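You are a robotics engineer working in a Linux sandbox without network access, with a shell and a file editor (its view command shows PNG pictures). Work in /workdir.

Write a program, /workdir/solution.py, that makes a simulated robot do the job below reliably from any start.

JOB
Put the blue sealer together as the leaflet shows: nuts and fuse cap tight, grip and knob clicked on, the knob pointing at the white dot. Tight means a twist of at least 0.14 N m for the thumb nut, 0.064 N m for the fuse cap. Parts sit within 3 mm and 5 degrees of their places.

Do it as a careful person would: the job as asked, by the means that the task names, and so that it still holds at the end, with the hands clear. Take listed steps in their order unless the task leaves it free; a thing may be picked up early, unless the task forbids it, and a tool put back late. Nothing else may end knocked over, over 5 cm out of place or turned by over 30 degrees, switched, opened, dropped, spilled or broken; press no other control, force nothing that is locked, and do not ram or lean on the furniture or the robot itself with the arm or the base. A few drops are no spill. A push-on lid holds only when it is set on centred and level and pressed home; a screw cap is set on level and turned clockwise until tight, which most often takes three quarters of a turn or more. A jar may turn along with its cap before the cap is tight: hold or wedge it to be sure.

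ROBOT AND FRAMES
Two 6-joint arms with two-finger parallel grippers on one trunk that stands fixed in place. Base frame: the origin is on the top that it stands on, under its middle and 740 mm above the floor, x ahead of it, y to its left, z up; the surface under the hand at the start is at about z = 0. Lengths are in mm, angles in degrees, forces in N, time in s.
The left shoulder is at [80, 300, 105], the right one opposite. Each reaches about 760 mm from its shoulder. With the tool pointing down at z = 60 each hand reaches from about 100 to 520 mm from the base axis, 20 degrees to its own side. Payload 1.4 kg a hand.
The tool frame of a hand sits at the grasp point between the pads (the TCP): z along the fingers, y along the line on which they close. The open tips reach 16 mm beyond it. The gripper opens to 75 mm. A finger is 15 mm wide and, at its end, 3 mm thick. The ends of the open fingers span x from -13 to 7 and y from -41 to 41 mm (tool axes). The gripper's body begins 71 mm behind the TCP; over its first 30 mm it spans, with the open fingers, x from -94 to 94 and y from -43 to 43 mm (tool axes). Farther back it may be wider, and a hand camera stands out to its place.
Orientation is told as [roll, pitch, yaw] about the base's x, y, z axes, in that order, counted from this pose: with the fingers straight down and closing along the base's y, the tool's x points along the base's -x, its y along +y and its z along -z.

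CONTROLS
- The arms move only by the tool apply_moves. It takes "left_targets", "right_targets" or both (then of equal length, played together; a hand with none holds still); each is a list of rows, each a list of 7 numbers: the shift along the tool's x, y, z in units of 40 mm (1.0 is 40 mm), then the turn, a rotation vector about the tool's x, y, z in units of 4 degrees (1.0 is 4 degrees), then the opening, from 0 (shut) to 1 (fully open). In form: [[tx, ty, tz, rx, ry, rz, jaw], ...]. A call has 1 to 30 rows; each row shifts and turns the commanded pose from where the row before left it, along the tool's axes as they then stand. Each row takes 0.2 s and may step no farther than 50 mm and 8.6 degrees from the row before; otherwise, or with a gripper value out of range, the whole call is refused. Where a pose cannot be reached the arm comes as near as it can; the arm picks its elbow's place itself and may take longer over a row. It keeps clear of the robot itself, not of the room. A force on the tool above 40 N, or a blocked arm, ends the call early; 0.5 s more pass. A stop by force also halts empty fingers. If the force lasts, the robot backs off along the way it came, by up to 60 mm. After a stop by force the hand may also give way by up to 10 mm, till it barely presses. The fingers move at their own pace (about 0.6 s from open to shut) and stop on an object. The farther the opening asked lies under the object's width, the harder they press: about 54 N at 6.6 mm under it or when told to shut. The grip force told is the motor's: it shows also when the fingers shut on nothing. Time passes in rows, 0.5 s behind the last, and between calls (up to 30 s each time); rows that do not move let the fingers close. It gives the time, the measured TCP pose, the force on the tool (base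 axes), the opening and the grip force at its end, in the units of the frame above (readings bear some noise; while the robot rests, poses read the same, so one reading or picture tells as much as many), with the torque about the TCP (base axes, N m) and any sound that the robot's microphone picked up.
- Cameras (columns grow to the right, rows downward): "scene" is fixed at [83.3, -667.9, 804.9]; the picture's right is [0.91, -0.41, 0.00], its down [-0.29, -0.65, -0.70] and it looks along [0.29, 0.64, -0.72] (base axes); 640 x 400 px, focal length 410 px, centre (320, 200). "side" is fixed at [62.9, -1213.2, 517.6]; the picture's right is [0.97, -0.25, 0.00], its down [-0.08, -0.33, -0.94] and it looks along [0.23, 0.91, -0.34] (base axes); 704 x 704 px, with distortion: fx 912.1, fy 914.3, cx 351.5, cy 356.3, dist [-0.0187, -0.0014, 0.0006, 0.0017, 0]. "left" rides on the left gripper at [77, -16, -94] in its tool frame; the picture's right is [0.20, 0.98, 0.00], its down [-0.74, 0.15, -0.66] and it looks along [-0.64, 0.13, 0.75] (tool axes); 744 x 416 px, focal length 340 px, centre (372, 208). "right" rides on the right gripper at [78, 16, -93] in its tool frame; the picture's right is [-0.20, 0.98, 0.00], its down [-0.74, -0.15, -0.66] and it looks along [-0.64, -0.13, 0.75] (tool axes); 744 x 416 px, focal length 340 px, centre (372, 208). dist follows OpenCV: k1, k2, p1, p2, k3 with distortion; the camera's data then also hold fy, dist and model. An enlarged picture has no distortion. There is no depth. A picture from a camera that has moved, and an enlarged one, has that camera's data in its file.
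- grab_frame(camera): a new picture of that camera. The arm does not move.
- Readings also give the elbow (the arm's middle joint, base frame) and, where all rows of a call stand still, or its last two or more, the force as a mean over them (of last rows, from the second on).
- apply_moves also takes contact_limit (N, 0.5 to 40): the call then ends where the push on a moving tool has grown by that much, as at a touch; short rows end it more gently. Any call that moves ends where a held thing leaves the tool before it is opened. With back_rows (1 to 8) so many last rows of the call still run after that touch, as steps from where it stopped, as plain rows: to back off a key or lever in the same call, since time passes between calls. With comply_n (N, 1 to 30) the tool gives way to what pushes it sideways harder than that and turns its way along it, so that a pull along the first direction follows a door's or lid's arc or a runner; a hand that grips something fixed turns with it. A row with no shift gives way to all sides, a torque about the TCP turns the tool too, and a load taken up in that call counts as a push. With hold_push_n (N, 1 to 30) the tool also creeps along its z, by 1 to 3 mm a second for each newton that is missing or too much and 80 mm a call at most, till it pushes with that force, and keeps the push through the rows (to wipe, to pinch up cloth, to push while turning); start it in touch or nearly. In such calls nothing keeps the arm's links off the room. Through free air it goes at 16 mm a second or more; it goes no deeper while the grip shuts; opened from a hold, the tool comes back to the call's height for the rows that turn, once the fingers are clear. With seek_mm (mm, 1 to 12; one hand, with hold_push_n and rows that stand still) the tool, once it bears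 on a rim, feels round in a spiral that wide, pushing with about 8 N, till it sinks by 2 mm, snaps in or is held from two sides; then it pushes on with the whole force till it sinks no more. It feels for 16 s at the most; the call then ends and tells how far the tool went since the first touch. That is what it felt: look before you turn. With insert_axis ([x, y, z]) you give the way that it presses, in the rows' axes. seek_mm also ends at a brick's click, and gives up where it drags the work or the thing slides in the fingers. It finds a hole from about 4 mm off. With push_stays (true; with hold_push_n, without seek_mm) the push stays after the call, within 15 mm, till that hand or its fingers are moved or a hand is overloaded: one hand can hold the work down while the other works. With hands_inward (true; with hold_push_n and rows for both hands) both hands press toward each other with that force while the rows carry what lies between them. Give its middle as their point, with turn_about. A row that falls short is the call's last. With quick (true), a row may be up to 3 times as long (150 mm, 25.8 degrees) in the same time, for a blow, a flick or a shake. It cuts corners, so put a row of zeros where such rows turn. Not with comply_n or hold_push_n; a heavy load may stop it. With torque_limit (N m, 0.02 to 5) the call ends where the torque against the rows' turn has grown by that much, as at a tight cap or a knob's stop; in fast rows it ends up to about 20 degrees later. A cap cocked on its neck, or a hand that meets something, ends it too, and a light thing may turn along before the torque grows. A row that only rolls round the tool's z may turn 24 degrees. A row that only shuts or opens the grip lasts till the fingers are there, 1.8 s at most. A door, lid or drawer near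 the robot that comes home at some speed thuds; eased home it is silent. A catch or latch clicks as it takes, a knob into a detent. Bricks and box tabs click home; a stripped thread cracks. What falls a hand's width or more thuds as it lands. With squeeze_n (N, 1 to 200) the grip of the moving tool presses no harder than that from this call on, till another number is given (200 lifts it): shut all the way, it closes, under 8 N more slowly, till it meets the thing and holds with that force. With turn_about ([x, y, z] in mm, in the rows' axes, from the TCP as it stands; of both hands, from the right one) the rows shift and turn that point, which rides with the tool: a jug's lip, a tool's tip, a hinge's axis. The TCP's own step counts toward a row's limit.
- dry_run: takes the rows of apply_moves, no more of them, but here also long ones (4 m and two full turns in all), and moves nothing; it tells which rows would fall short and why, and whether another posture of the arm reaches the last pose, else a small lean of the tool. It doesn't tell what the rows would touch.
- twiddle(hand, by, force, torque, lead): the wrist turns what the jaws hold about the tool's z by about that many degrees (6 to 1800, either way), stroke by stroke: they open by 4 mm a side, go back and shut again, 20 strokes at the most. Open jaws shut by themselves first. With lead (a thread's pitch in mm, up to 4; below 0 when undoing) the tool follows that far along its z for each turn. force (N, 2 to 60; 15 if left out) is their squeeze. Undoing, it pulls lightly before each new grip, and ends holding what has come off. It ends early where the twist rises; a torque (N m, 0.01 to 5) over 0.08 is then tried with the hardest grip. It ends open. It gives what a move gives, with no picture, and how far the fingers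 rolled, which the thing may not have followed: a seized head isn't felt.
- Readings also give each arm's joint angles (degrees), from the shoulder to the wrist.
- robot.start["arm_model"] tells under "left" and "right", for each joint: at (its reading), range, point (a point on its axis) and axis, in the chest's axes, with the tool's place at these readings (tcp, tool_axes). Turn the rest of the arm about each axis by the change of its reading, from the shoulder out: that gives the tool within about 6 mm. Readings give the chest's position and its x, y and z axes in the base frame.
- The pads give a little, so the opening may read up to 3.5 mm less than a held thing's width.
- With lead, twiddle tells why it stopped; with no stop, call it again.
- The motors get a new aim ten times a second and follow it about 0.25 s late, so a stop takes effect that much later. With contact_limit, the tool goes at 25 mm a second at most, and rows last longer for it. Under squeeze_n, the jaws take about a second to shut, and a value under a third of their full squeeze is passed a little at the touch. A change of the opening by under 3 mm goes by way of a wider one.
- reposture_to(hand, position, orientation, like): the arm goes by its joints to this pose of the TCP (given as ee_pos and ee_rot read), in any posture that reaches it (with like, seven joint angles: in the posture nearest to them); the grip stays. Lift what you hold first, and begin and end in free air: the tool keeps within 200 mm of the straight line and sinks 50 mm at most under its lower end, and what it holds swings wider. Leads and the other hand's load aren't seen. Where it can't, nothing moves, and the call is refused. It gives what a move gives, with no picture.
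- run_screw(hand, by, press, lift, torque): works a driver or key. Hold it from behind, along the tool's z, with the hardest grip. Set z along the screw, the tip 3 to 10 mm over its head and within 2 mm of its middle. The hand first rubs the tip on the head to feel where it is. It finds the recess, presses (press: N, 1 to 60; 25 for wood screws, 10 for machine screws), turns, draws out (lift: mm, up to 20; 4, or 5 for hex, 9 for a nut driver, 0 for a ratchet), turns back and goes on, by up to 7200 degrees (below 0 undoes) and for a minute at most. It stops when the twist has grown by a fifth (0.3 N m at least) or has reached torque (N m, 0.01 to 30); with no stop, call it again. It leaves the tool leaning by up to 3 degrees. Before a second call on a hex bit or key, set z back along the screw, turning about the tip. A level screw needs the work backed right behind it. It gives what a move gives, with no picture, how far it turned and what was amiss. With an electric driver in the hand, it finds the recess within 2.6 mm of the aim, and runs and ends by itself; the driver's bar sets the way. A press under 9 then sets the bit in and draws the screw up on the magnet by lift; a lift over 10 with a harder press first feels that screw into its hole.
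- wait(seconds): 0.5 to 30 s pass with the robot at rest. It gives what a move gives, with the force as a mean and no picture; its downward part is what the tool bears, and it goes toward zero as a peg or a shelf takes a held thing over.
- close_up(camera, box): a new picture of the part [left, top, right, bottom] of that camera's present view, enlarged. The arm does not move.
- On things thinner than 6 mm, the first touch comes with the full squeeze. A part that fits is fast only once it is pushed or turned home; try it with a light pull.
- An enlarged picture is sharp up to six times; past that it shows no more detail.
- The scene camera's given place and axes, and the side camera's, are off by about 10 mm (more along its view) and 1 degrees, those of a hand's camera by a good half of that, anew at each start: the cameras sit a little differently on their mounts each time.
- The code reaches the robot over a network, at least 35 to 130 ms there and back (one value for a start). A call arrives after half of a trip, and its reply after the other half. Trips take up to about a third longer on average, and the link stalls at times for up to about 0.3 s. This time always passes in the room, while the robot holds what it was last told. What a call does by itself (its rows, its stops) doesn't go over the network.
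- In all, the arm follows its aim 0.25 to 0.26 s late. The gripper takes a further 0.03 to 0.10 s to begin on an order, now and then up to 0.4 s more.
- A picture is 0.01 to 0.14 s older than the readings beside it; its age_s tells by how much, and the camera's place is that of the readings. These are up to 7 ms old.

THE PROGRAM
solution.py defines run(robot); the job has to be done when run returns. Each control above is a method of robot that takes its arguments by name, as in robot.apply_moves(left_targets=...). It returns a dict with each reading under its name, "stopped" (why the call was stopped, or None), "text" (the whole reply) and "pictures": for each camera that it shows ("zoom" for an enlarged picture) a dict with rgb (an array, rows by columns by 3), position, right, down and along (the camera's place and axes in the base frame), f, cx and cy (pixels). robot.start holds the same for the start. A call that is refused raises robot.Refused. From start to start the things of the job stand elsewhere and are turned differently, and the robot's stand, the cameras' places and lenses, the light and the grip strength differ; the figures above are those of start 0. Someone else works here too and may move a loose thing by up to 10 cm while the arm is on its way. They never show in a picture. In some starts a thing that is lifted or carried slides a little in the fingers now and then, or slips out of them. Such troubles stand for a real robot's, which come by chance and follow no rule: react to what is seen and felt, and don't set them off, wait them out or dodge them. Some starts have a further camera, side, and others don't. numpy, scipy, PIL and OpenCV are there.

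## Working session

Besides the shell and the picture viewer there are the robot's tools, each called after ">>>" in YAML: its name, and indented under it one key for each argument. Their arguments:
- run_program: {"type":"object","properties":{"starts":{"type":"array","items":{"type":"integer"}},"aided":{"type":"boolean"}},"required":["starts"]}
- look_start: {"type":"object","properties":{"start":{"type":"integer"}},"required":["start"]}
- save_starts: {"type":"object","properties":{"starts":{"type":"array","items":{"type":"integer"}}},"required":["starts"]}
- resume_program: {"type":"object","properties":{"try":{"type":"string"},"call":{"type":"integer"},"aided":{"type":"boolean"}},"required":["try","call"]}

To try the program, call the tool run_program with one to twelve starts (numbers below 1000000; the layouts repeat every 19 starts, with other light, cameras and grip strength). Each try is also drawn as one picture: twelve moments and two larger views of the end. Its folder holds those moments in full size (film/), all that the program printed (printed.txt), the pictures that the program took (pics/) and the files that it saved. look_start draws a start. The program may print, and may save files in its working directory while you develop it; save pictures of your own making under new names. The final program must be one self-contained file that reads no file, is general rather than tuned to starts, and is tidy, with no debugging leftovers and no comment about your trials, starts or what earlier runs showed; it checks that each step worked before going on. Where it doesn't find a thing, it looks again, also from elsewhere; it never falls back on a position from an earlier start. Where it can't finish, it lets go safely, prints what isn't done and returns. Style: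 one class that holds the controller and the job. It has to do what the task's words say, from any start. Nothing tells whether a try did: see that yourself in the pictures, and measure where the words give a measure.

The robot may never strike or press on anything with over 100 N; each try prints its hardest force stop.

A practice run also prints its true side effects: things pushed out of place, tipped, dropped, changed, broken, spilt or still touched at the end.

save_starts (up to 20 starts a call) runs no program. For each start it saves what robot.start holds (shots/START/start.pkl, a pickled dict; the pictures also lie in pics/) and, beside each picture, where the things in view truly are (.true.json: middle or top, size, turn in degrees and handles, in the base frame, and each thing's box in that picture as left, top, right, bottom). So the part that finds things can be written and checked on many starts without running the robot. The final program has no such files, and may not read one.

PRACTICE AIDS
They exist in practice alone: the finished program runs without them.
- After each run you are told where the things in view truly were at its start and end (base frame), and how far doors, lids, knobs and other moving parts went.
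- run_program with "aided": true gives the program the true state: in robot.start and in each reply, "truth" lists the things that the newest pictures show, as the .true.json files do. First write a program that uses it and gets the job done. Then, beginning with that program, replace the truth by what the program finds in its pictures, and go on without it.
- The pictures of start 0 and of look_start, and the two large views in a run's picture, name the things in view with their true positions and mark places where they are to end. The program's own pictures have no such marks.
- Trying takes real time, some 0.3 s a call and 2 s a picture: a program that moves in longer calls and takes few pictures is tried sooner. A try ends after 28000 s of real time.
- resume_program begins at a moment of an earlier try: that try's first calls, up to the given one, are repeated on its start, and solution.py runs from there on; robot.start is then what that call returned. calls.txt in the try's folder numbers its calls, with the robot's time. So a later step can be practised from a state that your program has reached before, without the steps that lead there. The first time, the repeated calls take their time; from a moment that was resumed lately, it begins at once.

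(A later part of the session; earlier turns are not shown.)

```bash
cd /workdir/src; wc -l *.py; cat a_geometry.py d_job.py
```

```text
   173 a_geometry.py
   351 b_vision.py
   273 c_models.py
   519 d_job.py
   215 e_find.py
   126 f_plan.py
   325 g_handle.py
   347 h_fit.py
  2329 total
"""Puts the blue sealer together with two arms.

Every thing is modelled as a few convex bodies whose edges are fitted to the hand cameras' pictures.
The fingers calibrate the cameras' mounts and the sealer's base calibrates the arms. Each part is then
found, picked, measured in the hand, set in its place and checked, in the order of the leaflet.
Lengths are in mm and angles in degrees; a pose is a 4 x 4 matrix.
"""
from contextlib import suppress
from dataclasses import dataclass
from functools import partial
from types import SimpleNamespace

import cv2
import numpy as np
from scipy import fft
from scipy.linalg import block_diag
from scipy.optimize import least_squares
from scipy.spatial import ConvexHull
from scipy.spatial.distance import cdist
from scipy.spatial.transform import Rotation

# ---------------------------------------------------------------- geometry

X, Y, Z = range(3)
SAME = np.eye(4)
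DOWN = np.diag([-1.0, 1, -1, 1])


def shift(x=0.0, y=0.0, z=0.0):
    offset = np.stack(np.broadcast_arrays(x, y, z), -1)
    pose = np.tile(SAME, offset.shape[:-1] + (1, 1))
    pose[..., :3, 3] = offset
    return pose


def turn(axis, degrees):
    angle = np.radians(degrees)
    pose = np.tile(SAME, angle.shape + (1, 1))
    a, b = (axis + 1) % 3, (axis + 2) % 3
    pose[..., a, a] = pose[..., b, b] = np.cos(angle)
    pose[..., a, b], pose[..., b, a] = -np.sin(angle), np.sin(angle)
    return pose


def nudge(step):
    """The motion given by a shift and a rotation vector."""
    step = np.asarray(step, float)
    pose = shift(*step.T[:3])
    pose[..., :3, :3] = Rotation.from_rotvec(step[..., 3:], degrees=True).as_matrix()
    return pose


def step_between(one, other):
    """The shift and rotation vector, in the axes of one pose, that lead to the other."""
    pose = inverse(one) @ other
    return np.concatenate([pose[..., :3, 3], Rotation.from_matrix(pose[..., :3, :3]).as_rotvec(degrees=True)], -1)


def inverse(pose):
    return np.linalg.inv(pose)


def apply(pose, points):
    return np.asarray(points, float) @ np.swapaxes(pose[..., :3, :3], -1, -2) + pose[..., None, :3, 3]


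def place_of(pose):
    return pose[..., :3, 3]


def yaw_of(pose):
    return np.degrees(np.arctan2(pose[..., 1, 0], pose[..., 0, 0]))


def levelled(pose, z):
    return shift(*pose[:2, 3], z) @ turn(Z, yaw_of(pose))


def length(vector):
    return np.linalg.norm(vector, axis=-1)


def unit(vector):
    return vector / np.maximum(length(vector), 1e-9)[..., None]


def grid(*values):
    """All combinations of the given values, one to a row."""
    return np.stack(np.meshgrid(*values, indexing="ij"), -1).reshape(-1, len(values)).astype(float)


# ---------------------------------------------------------------- the arms

SIDES = {"left": 1, "right": -1}
OTHER = {"left": "right", "right": "left"}
ROOTS = {hand: shift(60, 300 * side, 105) for hand, side in SIDES.items()}
LOWEST = np.array([-148, -88, -68, -178, -88, -118.0])
HIGHEST = np.array([148, 118, 85, -2, 88, 118.0])
LINKS = ((Y, (20, 0, 0)), (Y, (0, 0, 264)), (Y, (245, 0, 60)), (X, (0, 0, -74)), (Z, (0, 0, 0)))
FLANGE = shift(-44, 0, -166.3) @ DOWN


def links(root, joints):
    """The poses of an arm's links, from the shoulder to the tool."""
    poses = [root @ turn(Z, joints[..., 0])]
    for i, (axis, offset) in enumerate(LINKS, 1):
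        poses.append(poses[-1] @ shift(*offset) @ turn(axis, joints[..., i]))
    return poses + [poses[-1] @ FLANGE]


def tool_at(root, joints):
    return links(root, joints)[-1]


def joints_for(root, tool):
    """The joint angles that bring the tool to a pose; where it is out of reach, the elbow's is out of its range."""
    wrist = inverse(root) @ tool @ inverse(FLANGE)
    x, y, z = np.moveaxis(place_of(wrist), -1, 0)
    swing = np.degrees(np.arctan2(y, x))
    axes = turn(Z, -swing) @ wrist
    pitch = np.arctan2(axes[..., 0, 2], axes[..., 2, 2])
    out, up = np.hypot(x, y) - 20 + 74 * np.sin(pitch), z + 74 * np.cos(pitch)
    span, upper, fore = np.hypot(out, up), 264, np.hypot(245, 60)
    shoulder = np.arctan2(out, up) - np.arccos(np.clip((upper ** 2 + span ** 2 - fore ** 2) / (2 * upper * span), -1, 1))
    elbow = np.arccos(np.clip((span ** 2 - upper ** 2 - fore ** 2) / (2 * upper * fore), -1, 1)) - np.arctan2(245, 60)
    lean, roll = -np.arcsin(np.clip(axes[..., 1, 2], -1, 1)), np.arctan2(axes[..., 1, 0], axes[..., 1, 1])
    return np.degrees(np.stack([np.radians(swing), shoulder, elbow, pitch - shoulder - elbow, lean, roll], -1))


def read_tool(reply, hand):
    roll, pitch, yaw = reply[hand + "_ee_rot"]
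    return shift(*reply[hand + "_ee_pos"]) @ turn(Z, yaw) @ turn(Y, pitch) @ turn(X, roll) @ DOWN


def read_camera(picture):
    camera = shift(*picture["position"])
    camera[:3, :3] = Rotation.from_matrix(np.transpose([picture[axis] for axis in ("right", "down", "along")])).as_matrix()
    return camera


def beads(start, end, radius, count):
    return np.c_[np.linspace(start, end, count), np.full(count, radius)]


# Balls (x, y, z, radius) that fill the links, by the link's number, the left hand, and a finger, from its pad outward.
LINK_BALLS = {1: beads((0, 0, 40), (0, 0, 264), 42, 6), 2: beads((0, 0, 60), (245, 0, 60), 40, 7), 3: beads((50, 0, -74), (72, 0, -74), 42, 2)}
HAND_BALLS = np.r_[beads((-44, 0, -170), (-44, 0, -105), 35, 3), beads((-10, 0, -120), (55, 0, -103), 12, 4), [(80, -16, -100, 22)],
                   beads((6, -32, -76), (6, 32, -76), 15, 4), beads((-82, -32, -82), (-82, 32, -82), 19, 4)]
FINGER_BALLS = np.r_[beads((4, 1.4, 15), (-4, 1.4, 15), 1.4, 4), beads((4.5, 2, 9), (-8, 2, 9), 2, 4),
                     beads((4.5, 2.6, 1), (-14, 2.6, 1), 2.6, 4), beads((4, 3.6, -10), (-22, 3.6, -10), 3.6, 4),
                     beads((2, 6, -24), (-32, 5, -24), 6, 4), beads((0, 10, -42), (-48, 7, -42), 9, 4),
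                     beads((-2, 12, -60), (-88, 6, -62), 12, 5)]


def hand_balls(hand, opening, load=()):
    """The middles, in the tool's frame, and the radii of the balls that fill a hand and what it holds."""
    groups = [HAND_BALLS * [1, SIDES[hand], 1, 1], FINGER_BALLS, FINGER_BALLS * [1, -1, 1, 1], np.reshape(load, (-1, 4))]
    travel = np.outer(np.repeat([0, 0.5, -0.5, 0], [len(group) for group in groups]), (0, 1, 0))
    return np.vstack(groups)[:, :3] + np.multiply.outer(opening, travel), np.vstack(groups)[:, 3]


def arm_balls(hand, root, joints, opening, load=()):
    """The middles and radii of the balls that fill an arm, from the shoulder out."""
    poses = links(root, joints)
    groups = [(link, balls[:, :3], balls[:, 3]) for link, balls in LINK_BALLS.items()] + [(6, *hand_balls(hand, opening, load))]
    return np.concatenate([apply(poses[link], middles) for link, middles, _ in groups], -2), np.concatenate([radii for *_, radii in groups])


def apart(middles, radii, others, sizes):
    """How far each of some sets of balls stays from other balls, less a margin that grows with their size."""
    both = radii[:, None] + sizes
    both += (0.35 * both).clip(None, 25)
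    return np.array([(cdist(balls, others) - both).min() for balls in middles])

# ---------------------------------------------------------------- the job

FULL_OPENING = 75.0
ROW_MM, ROW_DEGREES = 42.0, 7.5
SAFE_HEIGHT = 65.0  # above whatever may lie unseen on the table
PARKED = np.array([0, -40, 18, -14, 0, 0.0])
FRICTION = np.array([0.25, 0.52, 0.46, 0.37, 0.35, 0.34])  # how far each joint trails its command
MOST_SAG = np.array([2.5, 4, 6, 2.5, 2, 2])
MOST_BIAS = np.array([4, 4, 4, 1.5, 1.5, 1.5])
RUN_UP = np.array([0.75, 0.9, 0.9, -0.9, -0.8, 0.8])  # the way from just above a posture into it


class Setback(Exception):
    """A step did not work out and has to be tried anew."""


@dataclass(eq=False)
class Part:
    """A part that is not yet in its place: where it lies, or how it is held, or where it was lost."""
    kind: SimpleNamespace
    pose: np.ndarray = None
    in_hand: np.ndarray = None
    grasp: int = None
    lost_at: np.ndarray = None
    fallen: bool = False
    clicked: bool = False
    pushes: int = 0
    insertions: int = 0
    false_finds: int = 0
    suspect: bool = False

    def middle(self):
        return self.lost_at if self.pose is None else apply(self.pose, self.kind.middle)[0]

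    def lose(self, fallen=True):
        self.lost_at, self.pose, self.in_hand, self.fallen = self.middle(), None, None, self.fallen or fallen

    def caught_at(self, opening):
        width = self.kind.widths[self.grasp]
        return opening > max(width - 4.5, 1)


class SealerAssembly:
    """Drives both arms through the assembly."""

    def __init__(self, robot):
        self.robot, self.reply = robot, robot.start
        self.random = np.random.default_rng(1)
        self.read = {hand: read_tool(self.reply, hand) for hand in SIDES}
        self.aim, self.aimless = dict(self.read), set(SIDES)
        self.jaw = dict.fromkeys(SIDES, FULL_OPENING)
        self.roots, self.offsets = dict(ROOTS), {hand: np.zeros(6) for hand in SIDES}
        self.sag, self.arrivals = {hand: np.zeros(6) for hand in SIDES}, dict.fromkeys(SIDES, 0)
        self.told_mount = {hand: inverse(self.read[hand]) @ read_camera(robot.start["pictures"][hand]) for hand in SIDES}
        self.mount = dict(self.told_mount)
        self.grey = {hand: np.median(hue_of(LOGS[robot.start["pictures"][hand]["rgb"]]), (0, 1)) for hand in SIDES}
        self.load = dict.fromkeys(SIDES)
        self.base, self.base_lost, self.sealer, self.fixtures = None, False, list(BASE), []
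        self.parts, self.done = [Part(kind) for kind, _ in STEPS], []
        self.first_mount, self.survey_views, self.first_places, self.setbacks = None, [], [], 0
        self.mistakes, self.refused = [], {hand: [] for hand in SIDES}
        self.limits = np.array([(-200, -390, 90), (570, 390, 800)], float)

    def note(self, *words):
        pass

    # -------- state

    def joints(self, hand):
        """The true joint angles, worked out from the tool's pose, which is told more finely than they are."""
        return joints_for(ROOTS[hand], self.read[hand]) + self.offsets[hand]

    def tool(self, hand):
        return tool_at(self.roots[hand], self.joints(hand))

    def opening(self, hand):
        return self.reply[hand + "_grip_width"]

    def call(self, control, **arguments):
        try:
            reply = getattr(self.robot, control)(**arguments)
        except self.robot.Refused as refusal:
            raise Setback(f"{control} was refused: {refusal}") from refusal
        if "left_ee_pos" in reply:
            self.reply, self.read = reply, {hand: read_tool(reply, hand) for hand in SIDES}
        for part in self.parts[:1]:
            part.clicked |= part.kind.clicks and "snap" in str(reply.get("heard"))
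        return reply

    def check_loads(self):
        """Takes note of a load that has slipped out of the fingers."""
        for hand, part in self.load.items():
            if part is not None and not part.caught_at(self.opening(hand)):
                part.pose, self.load[hand] = self.tool(hand) @ part.in_hand, None
                part.lose()
                raise Setback(f"the {part.kind.name} slipped out of the {hand} hand")

    def fitted(self):
        return [STEPS[number] for number in self.done]

    def set_done(self, numbers):
        """Takes note of which steps are done, and of the sealer's shape after them."""
        self.done = numbers
        self.sealer = BASE + [body for kind, goal in self.fitted() for body in placed(kind.bodies, goal)]

    # -------- what is in the way

    def things(self, without=()):
        """The bodies and pose of everything that stands in the room."""
        loose = [(part.kind.bodies, part.pose) for part in self.parts if part.pose is not None and part not in without]
        bench = [] if self.base is None else [(self.sealer, self.base), (NEXT_PLACE, shift(470, self.base[1, 3] - 440) @ LEANING)]
        return [(STAND, SAME)] + self.fixtures + loose + bench

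    def gaps(self, middles, radii, without=(), floor=True):
        """How far balls stay from the things, the walls and the table; beyond 30 mm, only roughly."""
        gaps = np.minimum(middles - self.limits[0], self.limits[1] - middles)[..., :2 + floor].min(-1) - radii
        radii = np.broadcast_to(radii, gaps.shape)
        for bodies, pose in self.things(without):
            corners = corners_of(bodies)
            near = length(middles - apply(pose, corners.mean(0))) - radii < length(corners - corners.mean(0)).max() + 30
            gaps[near] = np.minimum(gaps[near], distance_to(bodies, apply(inverse(pose), middles[near])) - radii[near])
        return gaps

    def clearance(self, hand, joints, opening, load=(), without=(), other=None, aloof=0):
        """How far the arm, in each of the given postures, stays from everything. The robot itself keeps it well
        away from its trunk and shoulders, and it is to stay `aloof` from the other arm."""
        joints, rival = np.atleast_2d(joints), OTHER[hand]
        middles, radii = arm_balls(hand, self.roots[hand], joints, opening, load)
        upper_arm, wrist, body = len(LINK_BALLS[1]), sum(map(len, LINK_BALLS.values())), len(radii) - len(load)
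        gaps = self.gaps(middles[:, upper_arm:], radii[upper_arm:], without).min(1)
        gaps = np.minimum(gaps, self.limits[1, Y] - middles[:, upper_arm - 1:upper_arm + 1, Y].max(1) - radii[upper_arm - 1] - 22)
        gaps = np.minimum(gaps, (distance_to(STAND, middles[:, upper_arm:body]) - radii[upper_arm:body]).min(1) - 26)
        for i in range(upper_arm + 4):
            gaps = np.minimum(gaps, (length(middles[:, wrist:] - middles[:, i:i + 1]) - radii[wrist:] - radii[i]).min(1) - 18 * (i < upper_arm))
        others = arm_balls(rival, self.roots[rival], self.joints(rival) if other is None else other, self.opening(rival),
                           () if self.load[rival] in without else self.load_balls(rival))
        return np.minimum(gaps, apart(middles, radii, *others) - aloof)

    def height(self, hand, joints, load=()):
        """How far above the table a hand and its load stay."""
        middles, radii = arm_balls(hand, self.roots[hand], joints, self.jaw[hand], load)
        return (middles[..., Z] - radii).min(-1)

    def leeway(self, hand, joints):
        """How many degrees a posture keeps from the ends of the joints' travel, or from having the wrist over the shoulder."""
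        read = joints - self.offsets[hand]
        shoulder, elbow, wrist = np.moveaxis(np.radians(read[..., 1:4].cumsum(-1)), -1, 0)
        out = 20 + 264 * np.sin(shoulder) + 245 * np.cos(elbow) + 60 * np.sin(elbow) - 74 * np.sin(wrist)
        return np.min([np.minimum(read - LOWEST, HIGHEST - read).min(-1), joints[..., 2] - LOWEST[2], (out - 45) / 5], 0)

    def load_balls(self, hand):
< truncated lines 336-465 >
...max(length(step[:3]), length(step[3:])) / pace) + 1
            path += list(path[-1] @ nudge(np.outer(np.arange(1, count + 1) / count, step)))
        self.steer(hand, [self.posture(hand, tool) for tool in path[1:]])

    def learn_sag(self, hand, posture, share):
        """Puts a share of what the arm falls short of a posture down to sag, unless it is held up. Tells whether it is free."""
        free = length(self.reply[hand + "_wrist_force"]) < 5.5
        self.sag[hand] = (self.sag[hand] + free * share * (posture - self.joints(hand))).clip(-MOST_SAG, MOST_SAG)
        return free

    def arrive(self, hand, tool, within, points=((0, 0, 0),)):
        """Brings the tool to a pose near by, so that some points of it come within a distance of their places.
        The joints stick and have backlash, so they always come up to their angles from the same side."""
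        goal = self.posture(hand, tool)
        places = apply(tool_at(self.roots[hand], goal), points)
        for attempt in range(6):
            self.steer(hand, goal - np.outer([1, 1, 2 / 3, 1 / 3, 0], RUN_UP))
            self.arrivals[hand] += 1
            free = self.learn_sag(hand, goal, 1 / min(self.arrivals[hand], 3))
            miss = length((apply(self.tool(hand), points) - places) * [1, 1, 0.5]).max()
            self.note("arrive", attempt, miss, self.sag[hand].copy())
            if miss < within * (1 + attempt / 8) or not free:
                break

    def grip(self, hand, opening, **options):
        """Opens or shuts the fingers. Where they can't open that far, they are not left to wedge themselves."""
        self.jaw[hand] = min(opening, FULL_OPENING)
        self.play(hand, [self.aim[hand]], **options)
        if self.opening(hand) < self.jaw[hand] - 5:
            self.jaw[hand] = self.opening(hand) - 3
            self.play(hand, [self.aim[hand]])

    # -------- looking

    def blockers(self, hand, tool, opening):
        """What may block the sight of a hand's camera: its own fingers first, then the arms."""
        other = links(self.roots[OTHER[hand]], self.joints(OTHER[hand]))
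        own = links(self.roots[hand], joints_for(self.roots[hand], tool))
        return ([(hand_bodies(opening), tool, 1.0), (LINK_BODIES[1], own[1], 0), (hand_bodies(self.opening(OTHER[hand])), other[6], 2.0)]
                + [(bodies, other[link], 0) for link, bodies in LINK_BODIES.items()])

    def look(self, hand, at=None):
        """A new picture from a hand's camera, enlarged round the given points."""
        if at is None:
            picture = self.call("grab_frame", camera=hand)["pictures"][hand]
        else:
            whole = make_view(self.robot.start["pictures"][hand], self.tool(hand) @ self.mount[hand])
            pixels = project(whole, at).clip(0, whole.size)
            half = whole.size / 2 * np.clip((np.ptp(pixels, axis=0) / whole.size).max(), 0.25, 1)
            middle = ((pixels.min(0) + pixels.max(0)) / 2).clip(half, whole.size - half)
            picture = self.call("close_up", camera=hand, box=[round(x) for x in (*middle - half, *middle + half)])["pictures"]["zoom"]
        self.read[hand] = read_camera(picture) @ inverse(self.told_mount[hand])
        tool = self.tool(hand)
        view = make_view(picture, tool @ self.mount[hand], self.blockers(hand, tool, self.opening(hand)), self.grey[hand])
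        view.hand, view.read = hand, self.joints(hand) - self.offsets[hand]
        return view

    def park(self, hand):
        if abs(self.joints(hand) - PARKED).max() > 8:
            self.go(hand, PARKED)

    def nearest(self, place):
        return min(SIDES, key=lambda hand: abs(length(place - place_of(self.roots[hand])) - 280))

    def vantage(self, hand, points, distance, worth=None, unlike=(), crossing=()):
        """A posture from which a hand's camera sees the points well, from above or `crossing` some directions,
        and how well it sees each. Postures far from those in `unlike` are preferred."""
        across = len(crossing) > 0
        count = 5000 if across else 2500
        worth = np.ones(len(points)) if worth is None else worth
        lens = make_view(self.robot.start["pictures"][hand], self.mount[hand], [(hand_bodies(self.jaw[hand]), SAME, 4.0)])
        pixels = grid(np.arange(4, lens.size[0], 8), np.arange(4, lens.size[1], 8))
        rays = np.c_[(pixels - lens.centre) / lens.focal, np.ones(len(pixels))]
        free = np.pad(in_sight(lens, apply(lens.camera, 400 * rays)).reshape(lens.size // 8), 1)
        aims = points[self.random.choice(len(points), count, p=worth / worth.sum())]
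        azimuth = np.degrees(np.arctan2(aims[:, 1] - 300 * SIDES[hand], aims[:, 0] - 60))
        pitch, lean, roll, right, down, far = self.random.uniform(
            (-60, -45 - 20 * across, -112, -0.5, -0.5, distance[0]), (15, 45 + 20 * across, 112, 0.5, -0.1, distance[1]), (count, 6)).T
        tools = turn(Z, azimuth) @ turn(Y, pitch) @ turn(X, lean) @ turn(Z, roll) @ DOWN
        sights = unit(np.c_[right, down, np.ones(count)]) * far[:, None]
        tools = shift(*(aims - apply(tools @ lens.camera, sights[:, None])[:, 0]).T) @ tools
        joints = joints_for(self.roots[hand], tools)
        reached = (self.leeway(hand, joints) > 7) & (tools[:, Z, 3] > SAFE_HEIGHT + 25)
        joints, cameras = joints[reached], tools[reached] @ lens.camera
        local = apply(inverse(cameras), points)
        u, v = np.moveaxis(((local[..., :2] / local[..., 2:].clip(1) * lens.focal + lens.centre) // 8 + 1).clip(0, np.array(free.shape) - 1).astype(int), -1, 0)
        steep = (cameras[:, None, 2, 3] - points[:, 2]) / length(local)
        angle = (steep - 0.4) / 0.4
        if across:
            angle = (1 - (unit(place_of(cameras)[:, None] - points) @ np.transpose(crossing)) ** 2).prod(-1)
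            angle *= np.interp(steep, [0.15, 0.35, 0.6, 0.9], [0, 1, 1, 0.5])
        quality = free[u, v] * angle.clip(0, 1) * (np.mean(distance) / length(local)).clip(0, 1) ** (2 - across)
        liking = 1 - abs(joints - self.joints(hand)).max(1) / 900
        if len(unlike):
            liking = np.min([length((joints - other) * [1, 1, 1, 1, 1, 0.5]).clip(0, 70) for other in unlike], 0)
        ranked = np.argsort(-(quality @ worth) * liking)[:700]
        ranked = ranked[self.clearance(hand, joints[ranked], self.jaw[hand], self.load_balls(hand), aloof=30) > 18][:80 if across else 10]
        if not len(ranked):
            raise Setback("there is no place to look from")
        arms = self.blockers(hand, self.tool(hand), self.jaw[hand])[2:] + [(*thing, 0) for thing in self.things(self.parts)]
        for i in ranked:
            lens.camera = cameras[i]
            lens.blockers = arms + [(LINK_BODIES[1], links(self.roots[hand], joints[i])[1], 0)]
            quality[i] *= in_sight(lens, points + UP)
        best = max(ranked, key=lambda i: quality[i] @ worth * liking[i])
        return joints[best], quality[best]

    # -------- calibration

    def calibrate_mount(self, hand):
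        """Finds where a hand's camera sits from the way it sees the fingers."""
        fingers = hand_bodies(self.opening(hand))
        tips = [(x, y, z) for x, z in ((0, 28), (0, -25)) for y in (-52, 52)]
        views = [self.look(hand), self.look(hand, apply(self.tool(hand), tips))]
        for view in views:
            view.camera, view.blockers = self.mount[hand], []
        shifts = grid(*[np.arange(-18, 18.1, 1.5)] * 3, [0], [0], [0])
        tool, score = fit(views, fingers, SAME, (6, 6, 6, 0.35, 0.35, 0.35), 10, search(views[:1], fingers, SAME, shifts, 2.5)[0])
        if score < 0.4:
            raise Setback("the fingers were not made out")
        self.mount[hand] = inverse(tool) @ self.mount[hand]

    def locate_base(self, view):
        """The base's pose in a picture, wherever it stands, or None."""
        slack = (40, 40, 40, 6, 6, 6)

        def merit(pose):
            return likeness(view, self.sealer, pose) * (abs(pose[2, 3] - BASE_HEIGHT) < 45 and pose[2, 2] > 0.98)

        if self.base is not None:
            pose = fit([view], self.sealer, self.base, slack, 8)[0]
            if merit(pose) > 0.5:
                return pose
        blueness = LOGS[cv2.blur(view.rgb, (7, 7))] @ TINTS["blue"]
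        blue = cv2.morphologyEx(np.uint8(blueness - np.median(blueness) > 0.5), cv2.MORPH_CLOSE, np.ones((11, 11)))
        thickness = cv2.distanceTransform(blue, cv2.DIST_L2, 3)
        middle = on_level(view, np.array(np.unravel_index(thickness.argmax(), thickness.shape)[::-1]), 35)
        pixel = view.focal / length(middle - place_of(view.camera))
        guesses = shift(*middle[:2], BASE_HEIGHT) @ turn(Z, np.arange(0, 360, 7.5)) @ shift(-15, 30)
        coarse = [search([view], BASE[:2], guess, steps_round(guess, view, spaced(64, 8), spaced(30, 30), along=spaced(104, 8)), 5 * pixel, 60)
                  for guess in guesses]
        found = []
        for guess, _ in sorted(coarse, key=lambda result: -result[1])[:6]:
            for bodies, size in ((BASE[:2], 4), (self.sealer, 3), (self.sealer, 1.5)):
                steps = steps_round(guess, view, spaced(2 * size, size), spaced(6 * size, 3 * size), spaced(size, size), spaced(size, size / 2))
                guess = search([view], bodies, guess, steps, 0.8 * size * pixel)[0]
            found.append(fit([view], self.sealer, guess, slack, 10)[0])
        pose = max(found, key=merit)
        self.note("base", merit(pose))
        return pose if merit(pose) > 0.45 else None

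    def calibrate_arms(self, poses, sightings, views):
        """Finds the errors of the arms, and the poses of things on the table, that explain the sightings best.
        A sighting is a view, the number of a thing, some points of it and the pose in which the camera saw it."""
        spread = np.r_[1, 1, 1, 3, 2, 3, 0.5, 0.3, 0.5, 0.35, 0.35, 0.35, 15, 6, 4, 0.7, 0.7, 0.01]
        hands, reads, things, marks, seen = map(np.array, zip(*[
            (view.hand, view.read, thing, mark, apply(pose, mark)[0]) for view, thing, points, pose in sightings for mark in points]))
        first = {hand: joints_for(ROOTS[hand], read_tool(self.robot.start, hand)) for hand in SIDES}

        def adopt(values):
            for hand, (offsets, mount, root) in zip(SIDES, (values[:36].reshape(2, 18) * spread).reshape(2, 3, 6)):
                self.offsets[hand], self.mount[hand] = offsets, nudge(mount) @ self.first_mount[hand]
                self.roots[hand] = ROOTS[hand] @ nudge(root)
            x, y, yaw = values[36:].reshape(-1, 3).T * 50
            return shift(*(place_of(poses) + np.c_[x, y, 0 * x]).T) @ turn(Z, yaw) @ shift(*-place_of(poses).T) @ poses

        def misfit(values):
            points, misfits = apply(adopt(values)[things], marks[:, None]), [values]
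            for hand in SIDES:
                mine = hands == hand
                tools = tool_at(self.roots[hand], np.vstack([first[hand], reads[mine]]) + self.offsets[hand])
                expected = apply(inverse(tools[1:] @ self.mount[hand]), points[mine])[:, 0]
                misfits += [(place_of(tools[0]) - self.robot.start[hand + "_ee_pos"]) / 4,
                            ((unit(expected) - unit(seen[mine])) * length(seen[mine])[:, None]).ravel()]
            return np.concatenate(misfits)

        solution = least_squares(misfit, np.zeros(36 + 3 * len(poses)), loss="soft_l1", f_scale=2, max_nfev=25)
        poses = adopt(solution.x)
        self.note("misfit", len(sightings), np.sqrt(np.mean(solution.fun[len(solution.x):] ** 2)), np.median(abs(solution.fun[len(solution.x):])))
        for view in views:
            tool = tool_at(self.roots[view.hand], view.read + self.offsets[view.hand])
            view.camera, view.blockers[0] = tool @ self.mount[view.hand], (hand_bodies(FULL_OPENING), tool, 1.5)
        return poses

    def calibrate(self):
        """Finds the base and looks at it from several postures of each arm."""
        for hand in SIDES:
            self.play(hand, [shift(z=25) @ self.aim[hand]])
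            self.park(hand)
            self.calibrate_mount(hand)
        self.first_mount, sightings, views = dict(self.mount), [], self.survey_views
        table = grid(np.arange(250, 500, 40), np.arange(-300, 420, 40), [BASE_HEIGHT])
        unseen = np.ones(len(table))
        for hand in SIDES:
            tried = []
            while sum(view.hand == hand for view, *_ in sightings) < 4:
                if len(tried) > 12:
                    raise Setback("the base was not found")
                if self.base is None:
                    joints, quality = self.vantage(hand, table, (300, 450), unseen)
                    unseen *= 1 - 0.7 * quality
                else:
                    joints, _ = self.vantage(hand, apply(self.base, BASE_TOP), (180, 400), unlike=tried)
                tried.append(joints)
                self.go(hand, joints)
                views.append(self.look(hand))
                pose = self.locate_base(views[-1])
                if pose is not None:
                    sightings.append((views[-1], 0, marks_of(BASE), inverse(views[-1].camera) @ pose))
                    self.base, = self.calibrate_arms(levelled(pose, BASE_HEIGHT)[None], sightings, views)
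            self.park(hand)

    def relocate_base(self):
        """Looks for the base anew, for it may have been moved."""
        hand = self.nearest(place_of(self.base))
        self.park(OTHER[hand])
        self.go(hand, self.vantage(hand, apply(self.base, BASE_TOP), (280, 420))[0])
        pose = self.locate_base(self.look(hand))
        if pose is None:
            raise Setback("the base was not found")
        self.base, self.base_lost = levelled(pose, BASE_HEIGHT), False

    def recalibrate(self, views):
        """Calibrates the arms anew, with all things that have been found as landmarks."""
        parts = [part for part in self.parts if part.pose is not None and part.kind.name not in (PIN.name, FUSE.name)]
        things = [(BASE, self.base), *self.fixtures, *((part.kind.bodies, part.pose) for part in parts)]
        sightings = []
        for number, ((bodies, pose), part) in enumerate(zip(things, [None] * (len(things) - len(parts)) + parts)):
            slack = (10, 10, 10, 2, 2, 2) if part is None else (5, 5, 1, 0.3, 0.3, 2)
            for view in best_views(self.screened(views, [part], bodies), bodies, pose, 16 if part is None else 5):
                guess = search([view], bodies, pose, steps_round(pose, view, spaced(9, 1.5)), 1.3)[0]
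                guess = fit([view], bodies, guess, slack, 5)[0]
                if likeness(view, bodies, guess) > 0.5:
                    sightings.append((view, number, marks_of(bodies), inverse(view.camera) @ guess))
        self.base, *poses = self.calibrate_arms(np.array([pose for _, pose in things]), sightings, views)
        self.fixtures = [(bodies, poses.pop(0)) for bodies, _ in self.fixtures]
        for part in parts:
            part.pose = poses.pop(0)
```

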